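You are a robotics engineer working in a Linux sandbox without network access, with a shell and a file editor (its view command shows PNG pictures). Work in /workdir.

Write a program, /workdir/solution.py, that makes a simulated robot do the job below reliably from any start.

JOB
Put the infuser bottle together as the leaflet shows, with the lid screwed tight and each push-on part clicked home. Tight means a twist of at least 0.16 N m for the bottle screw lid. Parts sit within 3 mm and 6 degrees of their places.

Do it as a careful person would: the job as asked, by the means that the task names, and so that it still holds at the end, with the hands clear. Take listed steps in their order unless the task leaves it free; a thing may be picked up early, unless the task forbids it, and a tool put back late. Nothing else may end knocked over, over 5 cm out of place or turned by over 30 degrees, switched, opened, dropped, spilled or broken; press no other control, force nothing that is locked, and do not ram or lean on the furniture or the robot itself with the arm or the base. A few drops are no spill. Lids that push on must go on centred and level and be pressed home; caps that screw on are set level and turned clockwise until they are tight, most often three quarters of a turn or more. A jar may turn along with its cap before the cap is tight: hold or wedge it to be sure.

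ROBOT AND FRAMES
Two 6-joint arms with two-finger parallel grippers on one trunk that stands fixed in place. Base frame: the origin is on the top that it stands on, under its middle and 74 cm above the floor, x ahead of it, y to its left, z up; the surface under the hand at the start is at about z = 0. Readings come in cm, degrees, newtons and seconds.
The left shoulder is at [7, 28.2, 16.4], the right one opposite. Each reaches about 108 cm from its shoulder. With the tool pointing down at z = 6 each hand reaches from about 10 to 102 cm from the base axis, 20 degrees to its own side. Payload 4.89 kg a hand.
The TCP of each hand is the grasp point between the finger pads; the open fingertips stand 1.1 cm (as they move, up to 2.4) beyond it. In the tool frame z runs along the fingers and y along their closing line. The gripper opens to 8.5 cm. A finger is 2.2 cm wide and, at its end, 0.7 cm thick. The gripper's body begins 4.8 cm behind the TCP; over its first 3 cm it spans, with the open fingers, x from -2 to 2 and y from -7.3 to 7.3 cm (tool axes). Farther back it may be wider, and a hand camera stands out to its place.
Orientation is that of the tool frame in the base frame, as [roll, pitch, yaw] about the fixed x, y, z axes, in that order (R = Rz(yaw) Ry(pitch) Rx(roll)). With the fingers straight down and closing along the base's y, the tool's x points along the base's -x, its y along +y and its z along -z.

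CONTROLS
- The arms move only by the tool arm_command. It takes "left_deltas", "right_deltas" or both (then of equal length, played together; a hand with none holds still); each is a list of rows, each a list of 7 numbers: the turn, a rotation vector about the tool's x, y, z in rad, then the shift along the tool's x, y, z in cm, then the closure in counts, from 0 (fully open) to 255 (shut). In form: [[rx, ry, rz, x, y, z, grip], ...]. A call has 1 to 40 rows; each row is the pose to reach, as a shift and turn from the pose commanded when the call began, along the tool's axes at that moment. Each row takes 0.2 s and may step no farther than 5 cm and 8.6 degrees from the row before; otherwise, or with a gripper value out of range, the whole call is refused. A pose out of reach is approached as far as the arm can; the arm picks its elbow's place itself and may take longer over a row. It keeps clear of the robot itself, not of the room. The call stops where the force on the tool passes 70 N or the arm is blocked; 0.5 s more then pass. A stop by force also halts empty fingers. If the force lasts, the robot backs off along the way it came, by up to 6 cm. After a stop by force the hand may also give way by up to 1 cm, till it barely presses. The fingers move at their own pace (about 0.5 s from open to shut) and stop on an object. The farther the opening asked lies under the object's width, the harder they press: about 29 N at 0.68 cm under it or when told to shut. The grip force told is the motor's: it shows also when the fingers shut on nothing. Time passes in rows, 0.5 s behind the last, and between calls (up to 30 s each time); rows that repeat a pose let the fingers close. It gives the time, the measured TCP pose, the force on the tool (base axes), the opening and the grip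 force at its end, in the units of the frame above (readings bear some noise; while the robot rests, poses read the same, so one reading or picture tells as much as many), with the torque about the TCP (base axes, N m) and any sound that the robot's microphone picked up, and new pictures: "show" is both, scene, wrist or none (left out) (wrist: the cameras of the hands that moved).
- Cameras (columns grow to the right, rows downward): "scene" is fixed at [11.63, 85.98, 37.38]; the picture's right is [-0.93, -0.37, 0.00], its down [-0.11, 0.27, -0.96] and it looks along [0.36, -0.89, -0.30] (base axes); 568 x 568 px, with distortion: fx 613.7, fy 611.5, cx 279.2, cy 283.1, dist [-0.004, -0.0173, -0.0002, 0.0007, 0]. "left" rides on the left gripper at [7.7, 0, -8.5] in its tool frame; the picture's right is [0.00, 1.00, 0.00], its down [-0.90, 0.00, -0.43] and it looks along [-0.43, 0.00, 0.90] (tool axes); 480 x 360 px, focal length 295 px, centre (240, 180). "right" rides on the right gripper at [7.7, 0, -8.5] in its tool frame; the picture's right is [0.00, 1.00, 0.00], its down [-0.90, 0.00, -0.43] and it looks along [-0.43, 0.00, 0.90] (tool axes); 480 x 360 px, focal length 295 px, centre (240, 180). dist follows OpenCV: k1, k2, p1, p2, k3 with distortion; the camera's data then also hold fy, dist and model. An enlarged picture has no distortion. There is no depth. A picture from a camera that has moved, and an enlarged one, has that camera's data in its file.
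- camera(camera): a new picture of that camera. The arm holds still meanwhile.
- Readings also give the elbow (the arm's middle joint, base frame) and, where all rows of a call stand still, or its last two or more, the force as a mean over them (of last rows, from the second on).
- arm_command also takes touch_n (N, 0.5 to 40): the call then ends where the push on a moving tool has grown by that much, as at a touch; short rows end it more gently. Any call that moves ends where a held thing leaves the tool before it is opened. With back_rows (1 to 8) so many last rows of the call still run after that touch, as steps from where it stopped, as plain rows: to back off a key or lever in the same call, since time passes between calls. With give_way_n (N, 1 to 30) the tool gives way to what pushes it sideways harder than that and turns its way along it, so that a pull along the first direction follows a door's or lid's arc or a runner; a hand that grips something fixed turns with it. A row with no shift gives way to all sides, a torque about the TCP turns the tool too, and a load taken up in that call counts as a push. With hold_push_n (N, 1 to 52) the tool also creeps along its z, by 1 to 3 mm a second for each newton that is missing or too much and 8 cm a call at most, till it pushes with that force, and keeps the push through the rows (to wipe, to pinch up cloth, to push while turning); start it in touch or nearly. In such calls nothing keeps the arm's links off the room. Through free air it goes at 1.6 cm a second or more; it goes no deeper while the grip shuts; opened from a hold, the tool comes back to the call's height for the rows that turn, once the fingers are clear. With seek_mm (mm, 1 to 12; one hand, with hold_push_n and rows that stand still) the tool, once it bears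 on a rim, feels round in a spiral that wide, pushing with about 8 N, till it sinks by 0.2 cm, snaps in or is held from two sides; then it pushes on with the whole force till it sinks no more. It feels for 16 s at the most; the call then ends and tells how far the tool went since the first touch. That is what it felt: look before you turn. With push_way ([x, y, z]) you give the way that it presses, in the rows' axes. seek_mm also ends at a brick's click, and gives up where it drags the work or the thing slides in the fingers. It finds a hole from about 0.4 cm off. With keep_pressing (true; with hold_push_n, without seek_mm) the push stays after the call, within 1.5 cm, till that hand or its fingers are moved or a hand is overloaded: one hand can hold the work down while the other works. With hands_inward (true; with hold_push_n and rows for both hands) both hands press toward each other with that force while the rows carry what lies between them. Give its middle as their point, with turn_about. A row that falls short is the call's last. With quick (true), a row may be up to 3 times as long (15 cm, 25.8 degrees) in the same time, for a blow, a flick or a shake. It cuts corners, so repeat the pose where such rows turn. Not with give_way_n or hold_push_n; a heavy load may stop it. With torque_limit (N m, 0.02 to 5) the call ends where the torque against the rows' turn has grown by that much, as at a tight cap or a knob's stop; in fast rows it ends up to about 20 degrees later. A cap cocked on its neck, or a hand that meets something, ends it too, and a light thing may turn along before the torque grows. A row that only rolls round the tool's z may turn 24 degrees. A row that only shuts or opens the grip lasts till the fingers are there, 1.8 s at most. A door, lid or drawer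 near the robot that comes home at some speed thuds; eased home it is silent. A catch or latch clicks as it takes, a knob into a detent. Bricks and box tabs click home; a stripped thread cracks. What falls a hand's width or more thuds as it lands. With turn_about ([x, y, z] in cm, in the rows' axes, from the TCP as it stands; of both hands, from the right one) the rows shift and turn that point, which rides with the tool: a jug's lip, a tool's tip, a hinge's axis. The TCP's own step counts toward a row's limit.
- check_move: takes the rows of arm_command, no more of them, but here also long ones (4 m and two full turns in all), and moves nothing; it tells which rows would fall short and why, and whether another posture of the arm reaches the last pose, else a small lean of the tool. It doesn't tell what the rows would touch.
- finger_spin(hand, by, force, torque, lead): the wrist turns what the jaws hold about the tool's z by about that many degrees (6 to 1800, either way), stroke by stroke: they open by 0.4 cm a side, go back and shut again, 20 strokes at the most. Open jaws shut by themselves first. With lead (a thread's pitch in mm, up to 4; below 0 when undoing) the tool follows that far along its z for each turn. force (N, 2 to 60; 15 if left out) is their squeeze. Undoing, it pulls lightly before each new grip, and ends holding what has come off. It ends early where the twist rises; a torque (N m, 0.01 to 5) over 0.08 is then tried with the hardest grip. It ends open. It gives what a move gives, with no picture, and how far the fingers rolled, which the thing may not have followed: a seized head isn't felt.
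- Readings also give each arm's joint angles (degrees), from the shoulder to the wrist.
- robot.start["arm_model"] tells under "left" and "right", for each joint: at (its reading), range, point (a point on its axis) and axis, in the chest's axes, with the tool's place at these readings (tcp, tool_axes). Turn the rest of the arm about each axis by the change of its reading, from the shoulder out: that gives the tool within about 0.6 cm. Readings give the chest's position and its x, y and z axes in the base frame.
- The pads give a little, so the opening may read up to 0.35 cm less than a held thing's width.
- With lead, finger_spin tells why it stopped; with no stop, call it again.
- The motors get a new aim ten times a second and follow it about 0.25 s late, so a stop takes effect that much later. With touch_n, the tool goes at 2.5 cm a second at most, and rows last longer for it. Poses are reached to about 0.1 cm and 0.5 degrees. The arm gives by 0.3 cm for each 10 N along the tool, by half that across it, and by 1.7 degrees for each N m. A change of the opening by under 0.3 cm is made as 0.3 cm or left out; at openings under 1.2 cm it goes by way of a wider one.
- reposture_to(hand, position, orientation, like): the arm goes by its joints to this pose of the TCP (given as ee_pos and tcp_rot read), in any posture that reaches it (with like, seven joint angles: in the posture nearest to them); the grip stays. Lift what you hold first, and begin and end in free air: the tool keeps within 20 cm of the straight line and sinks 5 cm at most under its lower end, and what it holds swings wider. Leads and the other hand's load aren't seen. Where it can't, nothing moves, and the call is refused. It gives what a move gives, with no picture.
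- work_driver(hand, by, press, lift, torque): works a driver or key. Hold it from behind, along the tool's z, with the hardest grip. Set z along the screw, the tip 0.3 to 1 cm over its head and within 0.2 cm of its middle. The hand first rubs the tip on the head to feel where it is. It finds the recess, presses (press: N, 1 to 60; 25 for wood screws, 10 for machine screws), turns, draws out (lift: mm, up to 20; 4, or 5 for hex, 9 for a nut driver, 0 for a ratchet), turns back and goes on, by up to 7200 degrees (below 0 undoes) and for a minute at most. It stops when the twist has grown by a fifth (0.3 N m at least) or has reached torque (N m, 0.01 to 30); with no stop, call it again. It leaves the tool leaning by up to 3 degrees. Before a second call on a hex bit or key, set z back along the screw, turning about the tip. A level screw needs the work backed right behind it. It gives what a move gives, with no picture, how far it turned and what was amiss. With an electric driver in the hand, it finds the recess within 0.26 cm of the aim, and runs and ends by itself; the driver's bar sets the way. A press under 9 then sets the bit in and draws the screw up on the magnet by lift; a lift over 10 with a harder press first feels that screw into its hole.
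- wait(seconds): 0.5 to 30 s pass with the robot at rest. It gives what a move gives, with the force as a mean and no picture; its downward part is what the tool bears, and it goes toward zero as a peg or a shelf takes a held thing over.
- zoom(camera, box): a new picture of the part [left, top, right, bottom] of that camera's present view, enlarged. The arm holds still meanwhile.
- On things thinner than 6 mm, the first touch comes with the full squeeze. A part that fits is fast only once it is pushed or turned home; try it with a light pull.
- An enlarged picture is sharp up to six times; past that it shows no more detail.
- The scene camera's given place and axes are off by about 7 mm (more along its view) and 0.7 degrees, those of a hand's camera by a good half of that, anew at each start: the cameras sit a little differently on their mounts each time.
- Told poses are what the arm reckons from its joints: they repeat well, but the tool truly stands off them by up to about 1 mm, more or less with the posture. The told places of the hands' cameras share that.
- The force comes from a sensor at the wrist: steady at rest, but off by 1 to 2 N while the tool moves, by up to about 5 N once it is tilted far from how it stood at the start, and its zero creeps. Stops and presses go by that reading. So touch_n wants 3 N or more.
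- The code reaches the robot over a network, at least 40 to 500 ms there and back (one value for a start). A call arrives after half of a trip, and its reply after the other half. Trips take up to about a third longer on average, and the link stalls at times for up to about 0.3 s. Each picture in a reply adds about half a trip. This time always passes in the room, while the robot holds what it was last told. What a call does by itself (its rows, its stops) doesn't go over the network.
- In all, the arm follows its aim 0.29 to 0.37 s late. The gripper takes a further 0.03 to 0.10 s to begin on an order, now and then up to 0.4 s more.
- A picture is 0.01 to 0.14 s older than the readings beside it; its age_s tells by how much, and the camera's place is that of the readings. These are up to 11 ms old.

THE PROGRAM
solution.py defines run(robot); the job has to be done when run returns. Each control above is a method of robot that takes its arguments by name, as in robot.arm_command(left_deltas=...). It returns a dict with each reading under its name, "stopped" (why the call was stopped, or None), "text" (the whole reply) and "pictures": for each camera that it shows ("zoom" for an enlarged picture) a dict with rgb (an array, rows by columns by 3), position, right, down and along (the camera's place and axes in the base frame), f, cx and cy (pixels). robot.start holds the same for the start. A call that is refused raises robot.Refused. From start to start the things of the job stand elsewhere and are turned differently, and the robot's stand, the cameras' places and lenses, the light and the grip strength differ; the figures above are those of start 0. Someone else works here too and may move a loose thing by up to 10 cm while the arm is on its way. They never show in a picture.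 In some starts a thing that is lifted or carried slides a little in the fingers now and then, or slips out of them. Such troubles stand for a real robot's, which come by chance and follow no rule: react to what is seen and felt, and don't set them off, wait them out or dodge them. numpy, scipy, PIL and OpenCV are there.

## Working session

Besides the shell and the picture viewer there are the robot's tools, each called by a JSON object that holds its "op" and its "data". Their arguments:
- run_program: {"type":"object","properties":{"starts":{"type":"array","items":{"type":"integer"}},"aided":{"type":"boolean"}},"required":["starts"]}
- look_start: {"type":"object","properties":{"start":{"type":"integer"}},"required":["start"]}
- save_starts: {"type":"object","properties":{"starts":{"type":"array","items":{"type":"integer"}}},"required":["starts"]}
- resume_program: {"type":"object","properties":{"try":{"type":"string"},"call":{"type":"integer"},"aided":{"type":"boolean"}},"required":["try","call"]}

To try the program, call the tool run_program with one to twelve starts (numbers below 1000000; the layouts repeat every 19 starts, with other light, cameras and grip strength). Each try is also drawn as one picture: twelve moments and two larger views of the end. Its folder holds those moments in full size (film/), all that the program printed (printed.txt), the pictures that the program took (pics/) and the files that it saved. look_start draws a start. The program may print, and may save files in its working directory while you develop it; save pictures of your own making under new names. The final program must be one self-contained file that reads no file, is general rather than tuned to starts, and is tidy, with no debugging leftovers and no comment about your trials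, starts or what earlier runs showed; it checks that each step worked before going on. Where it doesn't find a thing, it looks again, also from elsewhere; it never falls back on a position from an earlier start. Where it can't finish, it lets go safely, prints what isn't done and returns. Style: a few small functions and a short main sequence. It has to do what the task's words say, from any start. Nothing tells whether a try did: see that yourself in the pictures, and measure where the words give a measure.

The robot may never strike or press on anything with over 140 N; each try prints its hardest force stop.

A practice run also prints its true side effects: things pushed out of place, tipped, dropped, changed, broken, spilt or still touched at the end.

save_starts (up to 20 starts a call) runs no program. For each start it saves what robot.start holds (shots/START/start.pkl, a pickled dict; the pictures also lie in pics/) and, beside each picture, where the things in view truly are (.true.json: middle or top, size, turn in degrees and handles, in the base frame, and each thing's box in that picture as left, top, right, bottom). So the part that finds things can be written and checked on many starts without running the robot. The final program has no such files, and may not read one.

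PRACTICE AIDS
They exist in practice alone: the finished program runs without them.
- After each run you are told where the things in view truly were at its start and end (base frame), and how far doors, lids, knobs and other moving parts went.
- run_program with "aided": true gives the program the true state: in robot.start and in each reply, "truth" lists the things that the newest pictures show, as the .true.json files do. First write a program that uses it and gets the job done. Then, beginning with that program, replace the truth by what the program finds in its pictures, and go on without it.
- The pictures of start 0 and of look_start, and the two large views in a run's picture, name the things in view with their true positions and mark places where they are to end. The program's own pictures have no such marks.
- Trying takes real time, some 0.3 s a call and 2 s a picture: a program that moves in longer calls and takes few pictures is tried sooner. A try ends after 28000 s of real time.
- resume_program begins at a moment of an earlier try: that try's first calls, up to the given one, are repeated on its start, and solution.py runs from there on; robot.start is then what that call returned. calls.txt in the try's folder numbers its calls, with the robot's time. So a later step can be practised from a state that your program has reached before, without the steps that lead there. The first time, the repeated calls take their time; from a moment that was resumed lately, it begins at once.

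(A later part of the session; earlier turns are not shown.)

```bash
cd /workdir && cat src/2_sight.py src/3_find.py src/5_bench.py
```

```text
# ---------------------------------------------------------------- seeing

HUES = {'green': (60, 150), 'blue': (185, 235), 'purple': (250, 300), 'orange': (5, 34), 'wood': (15, 50)}


class View:
    """A picture from a hand's camera, with the hand as it stood."""

    def __init__(self, arm, picture):
        self.arm, self.p, self.R, self.width = arm, arm.p, arm.R, arm.width
        self.f, self.centre = picture['f'], np.array([picture['cx'], picture['cy']]) - 0.5
        self.log = np.log(cv2.GaussianBlur(np.float32(picture['rgb']), (0, 0), 0.7) + 8)
        chroma = self.log - self.log[..., 1:2]
        grey = (np.abs(chroma).max(axis=2) < 0.25) & (self.log[..., 1] > 4.2)
        if grey.mean() > 0.1:
            self.log -= np.median(chroma[grey], axis=0)
        self.masks = {}

    @property
    def eye(self):
        return self.p + self.R @ self.arm.eye

    def project(self, points):
        local = (points - self.eye) @ self.R @ self.arm.lens
        return self.centre + self.f * local[..., :2] / np.maximum(local[..., 2:], 0.1)

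    def scale(self, point):
        """Pixels to the centimetre at that point."""
        return self.f / max((point - self.eye) @ self.R @ self.arm.lens[:, 2], 1)

    def ground(self, pixel, z):
        """The point at height z that the pixel shows."""
        ray = self.R @ self.arm.lens @ [*(pixel - self.centre), self.f]
        return self.eye + ray * (z - self.eye[2]) / min(ray[2], -1e-3)

    def shows(self, points):
        """Which points lie within the picture and not behind the fingers."""
        pixels = self.project(points)
        within = ((pixels > 1) & (pixels < np.array(self.log.shape[1::-1]) - 2)).all(axis=1)
        local = (points - self.p) @ self.R
        ray = self.arm.eye - local
        share = (np.linspace(-1.2, 1.2, 7)[:, None] - local[:, 0]) / (ray[:, 0] + 1e-9)
        _, y, z = (local + share[..., None] * ray).T
        back, out = fingertip(self.width) - z, np.abs(y) - self.width / 2
        finger = (back > -0.08) & (out > -0.08) & (out < np.interp(back, [0.3, 0.6, 3, 5], [0.8, 1.5, 1.6, 4]))
        return within & ~(((finger | (z < -4.5) & (np.abs(y) < 7)) & (share.T > 0) & (share.T < 1)).any(axis=1))

    def hides(self, points, part):
        """Which points lie behind the part; if it is held, it has moved with the hand since."""
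        eye = self.eye
        if part is self.arm.load:
            points, eye = ((x - self.p) @ self.R @ self.arm.R.T + self.arm.p for x in (points, eye))
        return hidden(points, eye, part)

    def mask(self, colour):
        """The pixels that have this colour."""
        if colour not in self.masks:
            red, green, blue = cv2.split(self.log)
            hue, strength, _ = cv2.split(cv2.cvtColor(np.exp(self.log) / 255, cv2.COLOR_RGB2HSV))
            if colour == 'pink':
                found = ((red + blue) / 2 - green > 0.045) & (strength < 0.4) & (green > 3.9)
            elif colour == 'grey':
                found = (strength < 0.2) & (green > 3.7)
            elif colour == 'white':
                small = cv2.resize(np.uint8(self.log * 40), None, fx=60 / self.f, fy=60 / self.f)
                around = cv2.resize(cv2.medianBlur(small, 13), green.shape[::-1]) / 40
                found = (strength < 0.25) & (blue - around[..., 2] > 0.14)
            else:
                low, high = HUES[colour]
                found = (hue > low) & (hue < high) & (strength > (0.68 if colour == 'orange' else 0.3))
            self.masks[colour] = np.float32(found)
        return self.masks[colour]


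def fingertip(width):
    """How far the fingertips stand beyond the TCP at this opening."""
    return np.sqrt(5.715 ** 2 - (width / 2 - 0.6) ** 2) - 3.265


def sample(image, pixels):
    return cv2.remap(image, np.float32(pixels), None, cv2.INTER_LINEAR, borderMode=cv2.BORDER_REPLICATE)


def hidden(points, eye, part):
    """Which points the part hides from the eye."""
    rays = unit(eye - points)
    nearest = ((part.pose.middle - points) * rays).sum(axis=1)
    miss = np.linalg.norm(points + rays * nearest[:, None] - part.pose.middle, axis=1)
    result = (miss < part.size) & (nearest > -part.size)
    steps = np.maximum(nearest[result, None] + np.arange(-part.size, part.size, 0.1), 0.05)
    result[result] = part.contains(points[result, None] + rays[result, None] * steps[..., None]).any(axis=1)
    return result


def edges(part, view):
    """Points on the edges and outlines of the part that the view shows, their directions and weights."""
    eye = (view.eye - part.pose.middle) @ part.pose.frame
    normals = unit(np.array([[b[1] - a[1], a[0] - b[0]] for a, b in part.sides]))
    pieces = []
    for (a, b), normal, before in zip(part.sides, normals, np.roll(normals, 1, axis=0)):
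        if a[0] > 0:
            points, outward = circle(*a, part.grain)
            facing = sum(((outward * n[0] + UP * n[1]) * (eye - points)).sum(axis=1) > 0 for n in (normal, before))
            pieces.append((points, np.cross(UP, outward), np.array([0, 1, 0.4])[facing]))
        cosine = (normal @ a - normal[1] * eye[2]) / max(normal[0] * np.hypot(*eye[:2]), 1e-6)
        if normal[0] > 0.1 and abs(cosine) < 1:
            line = np.linspace(a, b, int(np.linalg.norm(b - a) / part.grain) + 3)[1:-1]
            for side in (-1, 1):
                outward = heading(azimuth(eye) + side * np.degrees(np.arccos(cosine)))
                plane = np.array([outward, UP])
                pieces.append((line @ plane, np.tile(unit(b - a) @ plane, (len(line), 1)), np.ones(len(line))))
    points, tangents, weights = (np.concatenate(column) for column in zip(*pieces))
    points, tangents = points @ part.pose.frame.T + part.pose.middle, tangents @ part.pose.frame.T
    keep = (weights > 0) & view.shows(points)
    for other in PARTS:
        if other.pose and (other is part or other is not BODY):
            keep[keep] = ~view.hides(points[keep], other)
    return points[keep], tangents[keep], weights[keep]


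def evidence(part, view, reach):
    """Across each expected edge: how much the picture looks like one, and how a pose change moves it."""
    points, tangents, weights = edges(part, view)
    if len(points) < 20:
        return None
    scale = view.scale(part.pose.middle)
    pixels = view.project(points)
    along = unit(view.project(points + 0.01 * tangents) - pixels)
    across = along[:, ::-1] * [-1, 1]
    gradient = np.stack([((view.project(points + 0.01 * e) - pixels) * across).sum(axis=1) * 100 / scale
                         for e in np.eye(3)], axis=1)
    motion = np.hstack([gradient, np.cross(points - part.pose.middle, gradient)])
    step = reach / 30 * scale
    spots = pixels[:, None] + across[:, None] * np.arange(-30, 31)[:, None] * step
    blur = max(0.8, step)
    image, offset = cv2.GaussianBlur(view.log, (0, 0), blur), across[:, None] * blur * 1.5
    contrast = np.linalg.norm(sample(image, spots + offset) - sample(image, spots - offset), axis=2)
    strength = contrast ** 2 / (contrast ** 2 + (0.085 if part is BODY else 0.12) ** 2)
    peaks = contrast >= cv2.dilate(contrast, np.ones((1, 2 * int(blur / step) + 1)))
    if part.colour != 'pink':
        mask = view.mask('grey' if part.colour == 'white' else part.colour)
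        strength *= np.maximum(sample(mask, spots + offset * 1.5), sample(mask, spots - offset * 1.5))
    return strength * peaks, motion, weights / weights.sum(), np.full(len(points), 1 / scale)


def fit(part, views, doubt):
    """Moves the part's pose onto the edges in the views and returns the share of them that is found.

    The rows of doubt are the shifts and turns (rad) by which the pose may be off.
    """
    doubt = np.array(doubt, float)
    start, change = part.pose, np.zeros(len(doubt))
    spread = np.linalg.norm(doubt * np.repeat([1, part.size], 3), axis=1).max()
    draws = np.random.default_rng(0).normal(size=(900, len(doubt)))
    draws[0] = 0
    for share in (1, 0.5, 0.2, 0.08, 0):
        reach = max(2.5 * spread * share, 0.25)
        tables = [table for table in (evidence(part, view, reach) for view in views) if table]
        if not tables:
            part.pose = start
            return 0.0
        peaks, motion, weights, pixel = (np.concatenate(column) for column in zip(*tables))
        motion, offsets = motion @ doubt.T, np.linspace(-reach, reach, 61)
        step = np.zeros(len(doubt))
        if spread * share > 0.03:
            near = cv2.GaussianBlur(peaks, (15, 1), 2.5)[::3]
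            columns = np.clip(draws * share @ motion[::3].T / reach * 30 + 30.5, 0, 60).astype(int)
            votes = np.minimum(near[np.arange(len(near)), columns], 0.16) @ weights[::3]
            step = draws[np.argmax(votes * (1 - 0.01 * ((change + draws * share) ** 2).sum(axis=1)))] * share
        for width in np.geomspace(reach / 8, reach / 16, 6):
            width = np.maximum(width, 0.8 * pixel)[:, None]
            match = peaks * np.exp(-0.5 * ((offsets - (motion @ step)[:, None]) / width) ** 2)
            found = match.max(axis=1)
            target = match @ offsets / (match.sum(axis=1) + 1e-9)
            weighted = motion.T * weights * found * 10 / width[:, 0] ** 2
            step = np.linalg.solve(weighted @ motion + np.eye(len(doubt)), weighted @ target - change)
        change += step
        part.pose = Pose(start.middle + change @ doubt[:, :3], turn(change @ doubt[:, 3:]) @ start.axis)
    return found @ weights / len(tables)


def refit(part, views, *doubts, rise=0.0):
    """Fits the part once for each doubt, each time from so much higher, and keeps the best, earlier ones first."""
    start, results = part.pose, []
    for rank, doubt in enumerate(doubts):
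        part.pose = start.moved(np.eye(3), UP * rise * rank)
        score = fit(part, views, doubt)
        results.append((score * 0.83 ** rank, score, part.pose))
    _, score, part.pose = best_first(results)[0]
    return score


def loosely(side, height, tilt):
    """Doubt about a pose: to the sides, in height and in its direction."""
    return np.diag([side, side, height, *np.radians([tilt] * 3)])


def fit_mount(arm, views):
    """Finds how the camera sits on the hand from views of the boot on the board; tells whether they agree."""
    guess, sightings = BOOT.pose, []
    for view in views:
        BOOT.pose = guess
        if fit(BOOT, [view], loosely(0.5, 0.5, 0)) > 0.3:
            sightings.append((view, (BOOT.pose.middle - view.eye) @ view.R @ arm.lens))

    def misses(x):
        middle, result = np.array([*x[6:], BOARD_TOP + BOOT.height / 2]), [x[:3] / 0.4, x[3:6] / 0.01]
        for view, seen in sightings:
            miss = ((middle - view.p) @ view.R - arm.eye - x[:3]) @ arm.lens @ turn(x[3:6]) - seen
            result.append((miss - 0.75 * unit(seen) * (miss @ unit(seen))) / 0.025)
        return np.concatenate(result)

    best = least_squares(misses, [0] * 6 + [*guess.middle[:2]], loss='soft_l1', x_scale='jac')
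    BOOT.pose = Pose([*best.x[6:], BOARD_TOP + BOOT.height / 2])
    arm.eye, arm.lens = arm.eye + best.x[:3], arm.lens @ turn(best.x[3:6])
    return len(sightings) >= 4 and np.abs(best.fun).max() < 5



def likeness(part, pose, view, reach):
    """How well the part's colour fills its outline and stops there, at the best place within reach of the pose."""
    cell = view.scale(pose.middle) * part.grain * 1.1
    centre, half, margin = view.project(pose.middle), 32, int(reach / part.grain / 1.1)
    dots = np.round((view.project(part.surface(pose)) - centre) / cell).astype(int)
    shape = np.zeros((2 * half + 1, 2 * half + 1), np.float32)
    shape[tuple(np.clip(dots + half, 0, 2 * half).T[::-1])] = 1
    rim = cv2.dilate(shape, np.ones((2 * max(2, int(0.3 / part.grain)) + 1,) * 2)) - shape
    steps = np.arange(-half - margin, half + margin + 1) * cell
    patch = cv2.remap(view.mask(part.colour), *np.float32(np.meshgrid(steps + centre[0], steps + centre[1])),
                      cv2.INTER_LINEAR)
    scores = cv2.matchTemplate(patch, shape / shape.sum() - rim / rim.sum(), cv2.TM_CCORR)
    _, score, _, spot = cv2.minMaxLoc(scores)
    return score, Pose(view.ground(centre + (np.array(spot) - margin) * cell, pose.middle[2]), pose.axis)


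def guesses(part, views, rests, top):
    """Resting poses in which the part would explain a patch of its colour, the likeliest first."""
    found = []
    for view in views:
        _, _, stats, centres = cv2.connectedComponentsWithStats(np.uint8(view.mask(part.colour)))
        for (*_, width, height, area), centre in zip(stats[1:], centres[1:]):
            spot = view.ground(centre, BOARD_TOP + rests[0][1])
            scale = view.scale(spot)
            extent = max(width, height) / scale
            if area / scale ** 2 < 0.5 * part.radius * part.height or not part.size < extent < 6 * part.size + 8:
                continue
            if not top.could_hold(spot):
                continue
            for tilt, rise in rests:
                middle, reach = view.ground(centre, top.height(spot) + rise), 0.5 + max(extent / 2 - part.radius, 0)
                yaws = range(0, 360, 15 if part.size > 4 else 30) if 1 < tilt < 179 else [0]
                found += best_first(likeness(part, Pose(middle, heading(yaw, tilt)), view, reach) for yaw in yaws)[:4]
    distinct = []
    for score, pose in best_first(found):
        near = [other for other in distinct if np.linalg.norm(pose.middle - other.middle) < 1]
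        if score > 0.3 and len(near) < 5 and all(angle(pose.axis, other.axis) > 25 for other in near):
            distinct.append(pose)
    return distinct


def sightings(part, views, rests, top, close):
    """Poses in which the close or wide views may show the part, with scores."""
    found, before = [], part.pose
    for guess in guesses(part, views, rests, top)[:10]:
        part.pose = guess
        showing = [view for view in views if view.shows(part.surface(guess)[::99]).mean() > 0.8]
        if showing:
            score = fit(part, showing, loosely(0.4, 0.4, 7 if close or 1 < guess.tilt < 179 else 3))
            score *= np.mean([likeness(part, part.pose, view, 0.3)[0] for view in showing])
            if part in (LID, CAP) and guess.tilt > 179:
                score *= 1.3  # the hollow adds faint edges, which lower the share that is found
            found.append((score / (1 + ((part.pose.middle[2] - guess.middle[2]) / 0.8) ** 4), part.pose))
    part.pose = before
    return found


def neck_first(pose, views):
    """The body's pose, turned end for end if the fine lines of its thread show at the other end."""
    neck = np.array([circle(2.2, z, 0.3)[0] for z in np.arange(5.3, 7.1, 0.1)]) @ pose.frame.T
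    views = [view for view in views if view.shows(np.array([BODY.at(1, pose), BODY.at(14, pose)])).all()]
    here, there = (sum(np.median(np.abs(np.diff(sample(view.log[..., 1], view.project(pose.middle + end)), axis=0)))
                       for view in views) for end in (neck, -neck))
    return Pose(pose.middle, -pose.axis) if there > 1.2 * here else pose


def handle_direction(views):
    """The direction in which the carry loop's handle stands out."""
    bend = np.radians(np.arange(-90, 91, 15))
    centres = np.array([(x, 0, 0.1) for x in (3.1, 3.4, 3.7, 4) * 2 + (4.35,) * len(bend)])
    outward = np.array([(0, 1, 0)] * 4 + [(0, -1, 0)] * 4 + [(np.cos(a), np.sin(a), 0) for a in bend])
    shape = np.vstack([centres + outward * radius for radius in (0.95, 1.25, 0.65, 1.55)])
    signs = np.repeat([1, 1, -1, -1], len(centres))
    yaws = np.arange(-180, 180, 0.5)
    points = np.vstack([shape @ (LOOP.pose.frame @ turn(UP * a)).T for a in np.radians(yaws)]) + LOOP.pose.middle
    votes = np.zeros(len(yaws))
    for view in views:
        purple = sample(view.mask('purple'), view.project(points).reshape(len(yaws), -1, 2))
        votes += (purple - 0.5) * view.shows(points).reshape(purple.shape) @ signs
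    return yaws[np.argmax(gaussian_filter1d(votes, 3, mode='wrap'))]


def coverage(views, points, colour):
    """For each point of a grid, the share of the views that show it in which it has this colour."""
    shown = np.array([view.shows(points.reshape(-1, 3)).reshape(points.shape[:2]) for view in views])
    found = np.array([sample(view.mask(colour), view.project(points)) for view in views])
    return (shown * found).sum(axis=0) / np.maximum(shown.sum(axis=0), 1)


class Worktop:
    """The board, the low fittings on it, and the leaflet, tumblers and wall round it."""

    def __init__(self, views):
        x, y = np.meshgrid(np.arange(6, 62, 0.25), np.arange(-60, 60, 0.25), indexing='ij')
        points = np.dstack([x, y, np.full(x.shape, BOARD_TOP)])
        wood = coverage(views, points, 'wood')
        board = cv2.boxFilter(coverage(views, points, 'grey') - wood, -1, (305, 121), borderType=cv2.BORDER_CONSTANT)
        self.centre = points.reshape(-1, 3)[np.argmax(board), :2]
        self.fittings = points[(wood > 0.45) & (self.beyond(points).T < -1)]
        across = points[:1] * [0, 1, 0] + [self.centre[0] + 20.5, 0, 4.3]
        page = coverage(views, across, 'grey') - coverage(views, across, 'wood')
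        self.leaflet = y[0, np.argmax(cv2.boxFilter(page, -1, (169, 1), borderType=cv2.BORDER_CONSTANT))]

    def beyond(self, points):
        """How far the points lie outside the board's outline."""
        return outside(*(np.abs(points[..., :2] - self.centre) - [15, 38]).T)

    def height(self, point):
        return BOARD_TOP if self.beyond(point) < 0 else 0.0

    def distance(self, points):
        """How far the points are above the top, and how far from the leaflet, the tumblers and the wall."""
        ahead, aside, z = points[:, 0] - self.centre[0], np.abs(points[:, 1] - self.centre[1]), points[:, 2]
        leaflet = outside((17.6 - ahead) * 0.83 + z * 0.56, np.abs(points[:, 1] - self.leaflet) - 22.5, z - 26.5)
        tumblers = outside(17 - ahead, 42 - aside, z - 9.5)
        below = np.minimum(z, outside(self.beyond(points), z - BOARD_TOP))
        return below, np.min([leaflet, tumblers, 37 - ahead], axis=0)

    def could_hold(self, point):
        ahead, aside = point[0] - self.centre[0], abs(point[1] - self.centre[1])
        beside_leaflet = abs(point[1] - self.leaflet) > 21 and aside < 43
        return point[0] > 0 and ahead < 36 and aside < 65 and (ahead < 17.6 or beside_leaflet)


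class Bench:
    """Both arms, what stands round them, and the parts that are on the bottle so far."""

    def __init__(self, robot):
        self.arms, self.top, self.bottle = [Arm(robot, 'left'), Arm(robot, 'right')], None, [BOOT]
        self.random, self.caution = np.random.default_rng(0), 0.5

    def other(self, arm):
        return self.arms[arm is self.arms[0]]

    def nearer(self, point):
        """The arm on the point's side, with the other one out of its way."""
        arm = self.arms[int(point[1] < 0)]
        self.park(self.other(arm))
        return arm

    def gaps(self, arm, joints, width, touch=(), alone=False):
        """How far the arm at these joint angles is from each thing; alone, with the other arm parked.

        The fingers may touch the given parts, and their tips and the load may come close to the top.
        """
        balls, other = arm.balls(joints, width), self.other(arm)
        points, radii, shoulder = balls[:, :3], balls[:, 3], arm.forward(joints)[2][1]
        others = other.parked if alone else other.balls(other.joints, other.width)
        gaps = [(cdist(points, others[:, :3]) - others[:, 3]).min(axis=1),
                np.linalg.norm(points - shoulder, axis=1) - 8.5 + 99 * (radii >= 2)]
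        gaps += [part.distance(points) + 99 * (part in touch) * (radii < 1.6)
                 for part in PARTS if part.pose and part is not arm.load]
        if LOOP.pose and LOOP is not arm.load:
            gaps.append(HANDLE.distance(points, handle_pose()))
        if self.top:
            below, around = self.top.distance(points)
            gaps += [around - self.caution, radii + (below - radii) * np.where(radii < 1, 10, 1)]
        return (gaps - radii).min(axis=1)

    def clearance(self, arm, joints, *args, **options):
        return -np.inf if joints is None else self.gaps(arm, joints, *args, **options).min()

    def route(self, arm, p, R):
        """Poses that lead to this one, well clear of all that isn't close to the start or the end; or None."""
        def gaps(joints):
            return np.minimum(self.gaps(arm, joints, arm.width), self.gaps(arm, joints, arm.opening))

        last = arm.inverse(p, R, 2)
        if last is None:
            return None
        at_ends, width = np.minimum(gaps(arm.joints), gaps(last)), max(arm.width, arm.opening)
        heights = (0, 12, 17, 22, 27, 33)[int(np.linalg.norm(p - arm.p) > 12):]
        for margin, retreat, height in product((2.3, 1.3), (0, 7), heights):
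            ends = [(q - S[:, 2] * retreat, S) for q, S in ((arm.p, arm.R), (p, R))]
            raised = [(q + UP * max(0, height - (arm.hand(q, S, width) @ [0, 0, 1, -1]).min()), S) for q, S in ends]
            stops = [arm.inverse(*pose, -1) for pose in (ends[0], *raised, ends[1])]
            path = arm.through([arm.joints, *stops, last])
            if path and all((gaps(joints) > np.minimum(margin, at_ends - 0.25)).all() for joints in path):
                poses = [arm.forward(joints)[:2] for joints in path[:-2]] + [(p, R)] * 2
                return poses if arm.allows(poses) else None
        return None

    def travel(self, arm, p, R):
        """Takes the tool to the pose if there is a clear way; tells whether there was."""
        poses = self.route(arm, p, R)
        if poses and arm.follow(poses):
            self.caution += 1.5
            raise Trouble(f'the {arm.side} arm was held up: {arm.stopped}')
        return poses is not None

    def park(self, arm):
        """Takes the arm to its own side; if it is hemmed in, by way of steps to where there is more room."""
        places = arm.home + np.array([[0, 0, 0], [-4, -6 * arm.sign, 4], [2, 6 * arm.sign, 8]])
        for _ in range(4):
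            if np.linalg.norm(arm.p - arm.home) < 2 or any(self.travel(arm, p, pointing(0)) for p in places):
                return
            steps = arm.p + self.random.uniform([-12, -12, 0], [12, 12, 16], (60, 3))
            roomiest = best_first((self.clearance(arm, arm.inverse(p, arm.R), arm.width), p) for p in steps)
            for _, p in roomiest[:15]:
                if self.travel(arm, p, arm.R):
                    break
        raise Trouble(f'the {arm.side} arm has no clear way back')

    def view_from(self, arm, p, R, point, size):
        """A view of the point with the tool in this pose; None if it can't go there."""
        if self.clearance(arm, arm.inverse(p, R), arm.opening) > 1.5 and self.travel(arm, p, R):
            return arm.view(point, size)
        return None

    def look(self, arm, point, R, direction, distance, size=0.0):
        """A view of the point from so far, along a direction in the tool's frame; None if the hand can't go there."""
        p = point - R @ (unit(np.array(direction, float)) * distance + arm.eye)
        return self.view_from(arm, p, R, point, size)

    def look_round(self, arm, part, p, R, count):
        """So many views of the part from beside this pose of the tool, and one from the pose, where the tool stays."""
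        tall = part.pose.tilt < 25 and part.height > 4 * part.radius
        subject = (part.at(part.height - 1), part.radius + 1.8) if tall else (part.pose.middle, part.size + 1)
        shifts = ([-6, 0, -2], [-2, 6, -2], [-2, -6, -2], [3, 0, -5])
        views = first(count, (self.view_from(arm, p + R @ shift, R, *subject) for shift in shifts))
        if not self.travel(arm, p, R):
            raise Trouble(f'the {arm.side} arm has no clear way to the {part.name}')
        return views + [arm.view(*subject)]

    def survey(self, stations):
        """Wide views from both hands, at stations (x, y toward the hand's side, lean)."""
        views = []
        for arm in self.arms:
            self.park(self.other(arm))
            arm.grip(8.5)
            views += [arm.view() for x, y, lean in stations
                      if self.travel(arm, np.array([x, y * arm.sign, 33]), pointing(0, lean))]
        self.park(arm)
        return views

    def calibrate(self, arm):
        """Finds how the arm's camera sits from views of the boot; tells whether that worked."""
        before = arm.eye, arm.lens, BOOT.pose
        self.park(self.other(arm))
        views = [self.look(arm, BOOT.pose.middle, pointing(yaw * arm.sign), [-back, side, 1], distance, 4.5)
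                 for yaw, back, side, distance in ((-100, .2, .35, 22), (-100, .6, -.35, 36), (0, .2, 0, 38),
                                                   (0, .6, 0, 24), (50, .2, -.35, 22), (50, .6, .25, 25))]
        agreed = [fit_mount(arm, [view for view in views if view]) for _ in range(3)][-1]
        if not agreed:
            arm.eye, arm.lens, BOOT.pose = before
        return agreed
```

```bash
cd /workdir && sed -n 1,400p src/6_steps.py
```

```text
# ---------------------------------------------------------------- finding

RAIL_HEIGHT = 0.8
SIGHT = heading(180, 22)
NEAR_STATIONS = ((39, 33, 0), (39, 11, 0), (31, 11, -20), (33, 33, -20))
FAR_STATIONS = ((42, 52, 0), (32, 52, -15), (48, 22, 0), (30, 0, -30), (30, 22, -30))


def places(bench, part, views, close):
    """The likeliest poses of the part in the views, None among them, with scores; in doubt, it stands."""
    standing, *lying = [rest for rest in part.rests if rest[0] < 179 or part not in (SLEEVE, LOOP, RING)]
    kinds = [([standing], 1), (lying, 0.85 if close else 0.7)]
    if part in (LOOP, STRAINER, RING):
        kinds += [([(0, standing[1] + RAIL_HEIGHT)], 1), ([(25, standing[1] + 0.7 * RAIL_HEIGHT)] * close, 0.8)]
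    found = [(score * weight * 0.5 ** sum(np.linalg.norm(pose.middle - decoy) < 2 for decoy in part.decoys), pose)
             for rests, weight in kinds if rests for score, pose in sightings(part, views, rests, bench.top, close)]
    taken = [other for other in bench.bottle if other.pose and part not in (BODY, SLEEVE)]
    distinct = []
    for score, pose in best_first(found):
        if all(other.distance(pose.middle) > 0 for other in taken):
            if all(part.distance(pose.middle, other) > 0 for _, other in distinct):
                distinct.append((score, pose))
    return [(0.12 if close else 0.06, None), *distinct[:4]]


def share_out(parts, options):
    """The best-scoring poses for the parts, one or none for each, that don't put one part within another."""
    def worth(choice):
        placed = [(part, pose) for part, (_, pose) in zip(parts, choice) if pose]
        apart = all(part.distance(other.middle, pose) > 0 for (part, pose), (_, other) in permutations(placed, 2))
        return apart * sum(score for score, _ in choice)

    return [pose for _, pose in max(product(*options), key=worth)]


def identify(bench, wanted, views, close=False):
    """Finds the wanted parts in the views, among the loose ones of their colours; tells whether all are shown."""
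    for colour in {part.colour for part in wanted}:
        group = [part for part in PARTS if part.colour == colour and (part in wanted or part not in bench.bottle)]
        before = [part.pose for part in group]
        for part in group:
            part.pose = None
        poses = share_out(group, [places(bench, part, views, close) for part in group])
        for part, pose, old in zip(group, poses, before):
            ousted = old and any(other and part.distance(other.middle, old) < 0 for other in poses)
            part.pose = pose if pose or ousted or part in wanted else old
            if pose and part is BODY:
                part.pose = neck_first(pose, views)
            if pose and part is LOOP:
                part.yaw = handle_direction(views)
    return all(part.pose for part in wanted)


def look_again(bench, part, close):
    """Looks from two sides at where the part was, closely or widely; tells whether it may still be there."""
    last, arm = part.pose, bench.nearer(part.pose.middle)
    distances, size = ((17 + 1.5 * part.size, 36), 1.2 * part.size + 1.5) if close else ((42,), 0)
    arm.opening = 8.5
    stances = [(pointing(azimuth(last.axis) + yaw), distance)
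               for distance, yaw in product(distances, (90, 270, 45, 225, 135, 315, 0, 180))]
    views = first(2, (bench.look(arm, last.middle, R, SIGHT, distance, size) for R, distance in stances
                      if in_sight(part, last.middle - R @ SIGHT * distance)))
    found = views and identify(bench, [part], views, close)
    if close and views:
        part.decoys = [] if found else [*part.decoys, last.middle]
    part.pose = part.pose or last
    return found or not views


def in_sight(part, eye):
    """Whether the other parts leave most of this one in view."""
    points = part.surface(part.pose)[::99]
    return all(hidden(points, eye, other).mean() < 0.2 for other in PARTS if other.pose and other is not part)


def search(bench, part):
    """Looks for a part round about where it was, and then everywhere; tells whether it was found."""
    if part.pose and look_again(bench, part, close=False) and look_again(bench, part, close=True):
        return True
    for stations in (NEAR_STATIONS, FAR_STATIONS):
        if identify(bench, [part], bench.survey(stations)) and look_again(bench, part, close=True):
            return True
    part.pose = None
    return False


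def find(bench, part):
    if not search(bench, part):
        raise Trouble(f'the {part.name} is not to be seen')


def take_stock(bench):
    """Finds the board and the parts, and how the cameras sit on the hands."""
    views = bench.survey(NEAR_STATIONS)
    bench.top = Worktop(views)
    for part in (BOOT, BODY):
        if not identify(bench, [part], views):
            find(bench, part)
    for arm in bench.arms[::-1]:
        if not bench.calibrate(arm):
            find(bench, BOOT)
            if not bench.calibrate(arm):
                raise Trouble(f'the views of the {arm.side} camera do not agree')
    identify(bench, PARTS[1:], views)


# ---------------------------------------------------------------- handling

HANDLE_YAW = -90


class Step:
    """How a part is held and where it goes. Heights count from the part's foot, seat and rim from the boot's.

    guide: the part on the bottle that it is centred on; tips, width, aside: the usual grip, from above;
    flanks: heights for a grip that leans; rim: the height that the fingertips can't pass when it is to drop in;
    enter, squeeze, release: the fingers' openings; press: their opening for pressing on its top.
    """

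    def __init__(self, part, guide, seat, tips, width, flanks=None, aside=0.0, rim=None, clicks=False,
                 enter=None, squeeze=None, release=None, press=0.0):
        self.part, self.guide, self.seat, self.tips, self.width = part, guide, seat, tips, width
        self.flanks, self.aside, self.rim, self.clicks = flanks or [part.height / 2], aside, rim, clicks
        self.enter, self.squeeze = enter or width + 1.2, squeeze or [max(width - 1, 0)]
        self.release, self.press = release or [width + 0.8], press
        self.lean = 30 if part is LOOP else 8


STEPS = [
    Step(BODY, BOOT, seat=0.4, tips=13.4, width=4.45, flanks=[10.5, 11.3, 9, 7.5, 14.2, 5.5], clicks=True, press=3.4),
    Step(SLEEVE, BODY, seat=2.4, tips=3.7, width=0.57, aside=2.72, rim=15.4, press=5.35),
    Step(LOOP, BODY, seat=13.1, tips=0.08, width=5.6, flanks=[0.45], press=4.7),
    Step(BASKET, LOOP, seat=6.9, tips=8.85, width=3.63, flanks=[5.3, 4, 2.5], press=2.8),
    Step(STICK, BASKET, seat=7.3, tips=7.15, width=2.2, flanks=[5, 6.5, 3.5], rim=16.7,
         squeeze=[2.5, 1.75], release=[2.35]),
    Step(STOPPER, STICK, seat=14.46, tips=1.4, width=1.17, flanks=[0.68], rim=16.6, clicks=True,
         squeeze=[1.5, 0.85], release=[1.7]),
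    Step(STRAINER, BASKET, seat=16.1, tips=1.05, width=0.99, flanks=[0.66], clicks=True),
    Step(RING, STRAINER, seat=15.7, tips=0.15, width=1.95, rim=16.9, enter=1.25, squeeze=[1.95], release=[1.3],
         press=4.05),
    Step(LID, STRAINER, seat=13.9, tips=2.3, width=5.55, press=3.0),
    Step(SPOUT, LID, seat=18.0, tips=1.4, width=1.41, flanks=[2.3], clicks=True),
    Step(CAP, SPOUT, seat=18.86, tips=1.3, width=2.3, clicks=True),
]


def resting(part):
    """The part's pose, mended if it was seen a little within or over the top, the board or the rails."""
    gap = min(part.surface(part.pose)[:, 2].min() - np.cumsum([0, BOARD_TOP, RAIL_HEIGHT]), key=abs)
    return part.pose.moved(np.eye(3), -UP * gap * (1 if gap < 0 else 0.5 if gap < 0.2 else 0))


class Grasp:
    """A way to take a part where it is: by the hand's yaw against the part, its lean, and a height on the part."""

    def __init__(self, step, yaw, lean, height):
        part, pose = step.part, resting(step.part)
        self.style, self.usual, self.tolerance = (yaw, lean, height), pose.tilt < 25 and abs(lean) < step.lean, 0.25
        R = pointing(yaw + (azimuth(-pose.axis) if 25 <= pose.tilt < 165 else part.yaw), lean)
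        if pose.tilt < 25 and abs(lean) < 5:
            R = pose.frame @ R
            self.width, self.enter, self.squeeze = step.width, step.enter, step.squeeze
            tips = part.at(step.tips, pose) + R[:, 1] * step.aside
        else:
            point, surface = part.at(height, pose), part.surface(pose)
            self.width = part.girth(height)
            self.tolerance += 2 * part.radius - self.width
            self.squeeze = [self.width - (0.5 if part.size < 2 else 1)]
            if abs(R[:, 1] @ pose.axis) > 0.1 and pose.tilt >= 25 or part in (RING, SLEEVE):
                across = (surface - point) @ R[:, 1]
                point = point + R[:, 1] * (across.min() + across.max()) / 2
                self.width, self.tolerance, self.squeeze = np.ptp(across), np.ptp(across) - 0.2, [0]
            self.enter, room = self.width + 1.1, point[2] - surface[:, 2].min() - 0.1
            sine, cosine = abs(R[2, 0]) + 1e-6, -R[2, 2]
            depth = min(0.15 * self.width + 0.08 if self.squeeze[0] else 2, room / (sine + cosine))
            raised = max(0, 1.1 - (room - depth * cosine) / sine)
            tips = point + R[:, 2] * depth + R[:, 0] * np.sign(R[2, 0]) * raised
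        self.p, self.R = tips - R[:, 2] * fingertip(min(self.width, 8.5)), R
        self.above = self.p + R[:, 2] * min(((part.surface(pose) - self.p) @ R[:, 2]).min() - 5, -3)
        self.held = pose.moved(R.T, -self.p @ R)


def landings(part, held, width):
    """Ways to set down a part that is so held with the hand clear of the top, the most upright first.

    Each is the part's tilt, the upward direction in the tool's frame, and the height of the part's middle.
    """
    balls, surface = hand_balls(width), part.surface(held)
    pivot, fingers = unit([0, 1, 0] - held.axis * held.axis[1]), balls[:, 3] < 1
    tilts = [*part.tipping * np.array([0, 0.3, 0.6, 0.75]), *(tilt for tilt, _ in part.rests[1:])]
    for tilt, side in product(tilts, (1, -1)):
        up = turn(pivot * side * np.radians(tilt)) @ held.axis
        heights = balls[:, :3] @ up - balls[:, 3]
        floor = min(heights[fingers].min(), (surface @ up).min()) - 0.1
        if up[2] < -0.1 and heights[~fingers].min() - floor > 0.9 and (surface @ up).min() - floor < 0.6:
            yield tilt, up, held.middle @ up - floor


def grasp_kinds(step):
    """Lists of ways to take the part as it lies, from the best kind to the last resort."""
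    part, tilt = step.part, step.part.pose.tilt
    if tilt < 25:
        yaws = [yaw for yaw in range(0, 360, 15) if part is not LOOP or abs(wrapped(2 * yaw)) <= 90]
        for slant in (0, 4, 15, 25, 35, 45):
            yield [Grasp(step, yaw, lean, step.flanks[0]) for yaw, lean in product(yaws, {slant, -slant})]
        return
    yaws, leans = range(0, 360, 30), (0, 12, -12, 25, -25, 35, -35, 45, -45, 54, -54, 62, -62)
    square = [Grasp(step, *style) for style in product((0, 180) if tilt < 165 else yaws, leans, step.flanks)]
    ends = [next(landings(part, grasp.held, grasp.width), [180])[0] for grasp in square]
    for low, high in ((0, part.tipping), (part.tipping, tilt - 20), (max(part.tipping, tilt - 20), 181)):
        yield [grasp for grasp, end in zip(square, ends) if low <= end < high]
    askew = [Grasp(step, yaw, lean, part.height / 2) for yaw, lean in product(yaws, leans[:9])]
    yield [grasp for grasp in askew if grasp.enter < 8.5]


def weigh(bench, step, arm, grasp):
    """How good a grasp is with this arm, mostly by the room that it leaves; None if it leaves none."""
    part, height = step.part, grasp.style[2]
    stops = [arm.inverse(p, grasp.R) for p in np.linspace(grasp.p, grasp.above, 3)]
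    if part is LOOP and grasp.usual:
        stops.append(arm.inverse(BODY.at(22), turn(UP * np.radians(HANDLE_YAW - part.yaw)) @ grasp.R))
    room = min(bench.clearance(arm, joints, grasp.enter, [part], alone=True) for joints in stops)
    if room < 0.05:
        return None
    strain = np.abs(stops[0] - [25, 15, 115, 130, 90, 0]).max() / 60
    drawback = abs(grasp.held.tilt - 135) / 10 + 0.4 * abs(height - step.flanks[0]) if part.pose.tilt >= 25 else 0
    across = max(0, -arm.sign * grasp.p[1]) / 10
    return 4 * min(room, 1.5) - strain - drawback - across + 0.3 * bench.random.random(), arm, grasp


def plan_grasp(bench, step):
    """The best arm and grasp to take the part with."""
    refused = Counter()
    for grasps in grasp_kinds(step):
        options = filter(None, (weigh(bench, step, arm, grasp) for arm, grasp in product(bench.arms, grasps)))
        for _, arm, grasp in best_first(options):
            if refused[arm, grasp.style[1]] < 6:
                bench.park(bench.other(arm))
                arm.opening = grasp.enter
                poses = bench.route(arm, grasp.above, grasp.R)
                if poses and arm.allows(poses + [(grasp.p + grasp.R[:, 2] * 0.3, grasp.R)]):
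                    return arm, grasp
                refused[arm, grasp.style[1]] += 1
    raise Trouble(f'no hand can get at the {step.part.name}')


def make_sure(bench, part):
    """Looks closely at a part that does not stand, and at the stopper, which from afar looks like the spout."""
    doubtful = part.pose and (part.pose.tilt > 5 or part is STOPPER) and not on_bottle(part)
    if not part.pose or doubtful and not look_again(bench, part, close=True):
        find(bench, part)


def on_bottle(part):
    return np.linalg.norm((part.pose.middle - BOOT.pose.middle)[:2]) < BOOT.radius


def approach(bench, step):
    """Brings a hand over the part and sees exactly where the part is; returns the arm and the way to take it."""
    part = step.part
    make_sure(bench, part)
    for _ in range(4):
        arm, grasp = plan_grasp(bench, step)
        expected, views = part.pose, bench.look_round(arm, part, grasp.above, grasp.R, 1)
        refit(part, views, loosely(0.4, 0.3, 6), loosely(0.6, 0.8, 6))
        if fit(part, views[-1:], loosely(0.03, 0.03, 0.3)) < 0.2:
            part.pose = expected
            find(bench, part)
        elif np.linalg.norm(part.pose.middle - expected.middle) < 1.2 and angle(part.pose.axis, expected.axis) < 12:
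            fit(part, views, loosely(0.1, 0.1, 2))
            if part.pose.tilt < 4:
                part.pose = Pose(part.pose.middle)
                fit(part, views, loosely(0.1, 0.1, 0))
            return arm, Grasp(step, *grasp.style)
    raise Trouble(f'the {part.name} is not where it seemed to be')


def pick(arm, part, grasp):
    """Closes the hand on the part and lifts it."""
    arm.go(grasp.above + grasp.R[:, 2] * 2, grasp.R)
    if arm.feel(grasp.p, 0.4) < 0.25:
        arm.go(grasp.p, grasp.R)
        arm.grip(*grasp.squeeze)
        if abs(arm.width - grasp.width) < grasp.tolerance:
            arm.loose = grasp.enter
            arm.hold(part)
            arm.lift(4)
            return
        arm.grip(grasp.enter)
    arm.go(grasp.above, grasp.R)
    raise Trouble(f'the fingers missed the {part.name}')


def check_load(arm):
    """Sees how the part sits in the fingers, where it may have slid, and returns the view."""
    part, pose, (x, y, z) = arm.load, arm.load.pose, arm.R.T
    view = arm.view(pose.middle, 6 if part is LOOP else part.size + 1)
    pivot = np.cross(y, pose.middle - arm.p - z * (fingertip(arm.width) - 0.4))
    doubt = np.array([[*0.06 * x, 0, 0, 0], [*0.05 * y, 0, 0, 0], [*0.15 * z, 0, 0, 0], [*0.03 * pivot, *0.03 * y]])
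    scales = np.array([[1, 1, 1, 1], [1, 1, 4, 1], [4, 1, 4, 4]])
    score, seen = refit(part, [view], *(doubt * scales[..., None])), part.pose
    if score < 0.15 and part is RING and arm.opening > 1:
        arm.lose_load()
    slid = np.linalg.norm((seen.middle - pose.middle) / [0.2, 0.2, 0.12]) > 1 or angle(seen.axis, pose.axis) > 2.5
    part.pose = seen if slid and score > 0.15 else pose
    arm.hold(part)
    return view


def placing(arm, pose, yaw=0.0):
    """The tool's pose that puts the held part in that pose, turned by yaw from how the hand stands."""
    R = turn(UP * np.radians(yaw)) @ swing(arm.load.pose.axis, pose.axis) @ arm.R
    return pose.middle - R @ arm.held.middle, R


def free_spots(bench, part):
    """Places on the board with room round them and not too close to the robot, the nearer ones first."""
    x, y = np.meshgrid(np.arange(-11, 9, 2), np.arange(-33, 34, 3))
    spots = np.column_stack([x.ravel(), y.ravel(), 0 * x.ravel()]) + [*bench.top.centre, BOARD_TOP]
    gaps = [other.distance(spots) - 3 - 5 * (other is BOOT) for other in PARTS if other.pose and other is not part]
    gaps += [np.linalg.norm((spots - arm.points[0])[:, :2], axis=1) - 25 for arm in bench.arms]
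    room = np.min(gaps + [cdist(spots, bench.top.fittings).min(axis=1), spots[:, 0] - 24], axis=0) - part.radius
    return spots[np.argsort(np.linalg.norm(spots - part.pose.middle, axis=1) / 10 - np.minimum(room, 4))][:12]


def put_down(bench, arm):
    """Sets the held part on a free spot of the board: upright, or else with its top pointing away from the bottle."""
    bench.park(bench.other(arm))
    lowest = (arm.hand(arm.p, arm.R, arm.width) @ [0, 0, 1, -1]).min()
    ways = [*landings(arm.load, arm.held, arm.width), (None, arm.R[2], arm.load.pose.middle[2] - lowest + 0.1)]
    for (_, up, rise), spot in product(ways, free_spots(bench, arm.load)):
        options, outward = [], np.sign(spot[1] - BOOT.pose.middle[1])
        for yaw in np.radians(range(0, 360, 20)):
            R = turn(UP * yaw) @ swing(arm.R @ up, UP) @ arm.R
            p = spot + UP * rise - R @ arm.held.middle
            room = min(bench.clearance(arm, arm.inverse(p + shift, R), arm.loose) for shift in (UP, -5 * R[:, 2]))
            if room > 1:
                options.append((min(room, 4) + 3 * outward * R[1] @ arm.held.axis, p, R))
        for _, p, R in best_first(options)[:2]:
            if bench.travel(arm, p + UP * 1.5, R):
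                return set_down(arm, arm.held.moved(R, p))
    raise Trouble(f'there is no room to put the {arm.load.name} down')


def set_down(arm, pose):
    """Lowers the held part till it touches in this pose, and eases the fingers off it."""
    part = arm.load
    check_load(arm)
    p, R = placing(arm, pose)
    arm.go(p + UP * 0.8, R)
    arm.feel(p - UP * 0.6, 0.1)
    let_go(arm, *arm.width + np.sign(arm.loose - arm.width) * np.array([-0.1, 0.3]), arm.loose)
    arm.back_off(min(part.height, 4) + 2)
    if part is LOOP:
        part.yaw = handle_direction([arm.view(part.pose.middle, 6.5)])


def let_go(arm, *openings):
    arm.load = None
    arm.grip(*openings)


# ---------------------------------------------------------------- assembling


def seat_of(step):
    """The pose that the part has on the bottle."""
    return Pose([*step.guide.pose.middle[:2], BOARD_TOP + step.seat + step.part.height / 2])


def bottle_top(bench):
    return max(part.at(part.height)[2] for part in bench.bottle)


def move_bottle(bench, shift):
    for part in bench.bottle:
        part.pose = Pose(part.pose.middle + shift * [1, 1, 0])


def locate_bottle(bench, guide, views):
    """Sees exactly where the bottle stands, by one of its parts."""
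    before = guide.pose
    refit(guide, views, loosely(0.12, 0.05, 0), loosely(0.5, 0.05, 0))
    score = fit(guide, views, loosely(0.06, 0.05, 0))
    seen, guide.pose = guide.pose, before
    if score < 0.2:
        raise Trouble('the bottle is not where it was')
    move_bottle(bench, seen.middle - before.middle)


def find_bottle(bench, views):
    """Finds the bottle in wide views, in case it was moved: where its parts' colours fill their surfaces best."""
    shifts = np.array([(x, y, 0) for x, y in product(np.arange(-32, 33) * 0.4, repeat=2)])
    votes = np.zeros(len(shifts))
    for view, part in product(views, {BOOT, SLEEVE, LOOP, STRAINER, LID} & {*bench.bottle}):
        points = part.surface(part.pose)[::41]
        for other in bench.bottle:
            points = points[~hidden(points, view.eye, other) | (other is BODY)]
```

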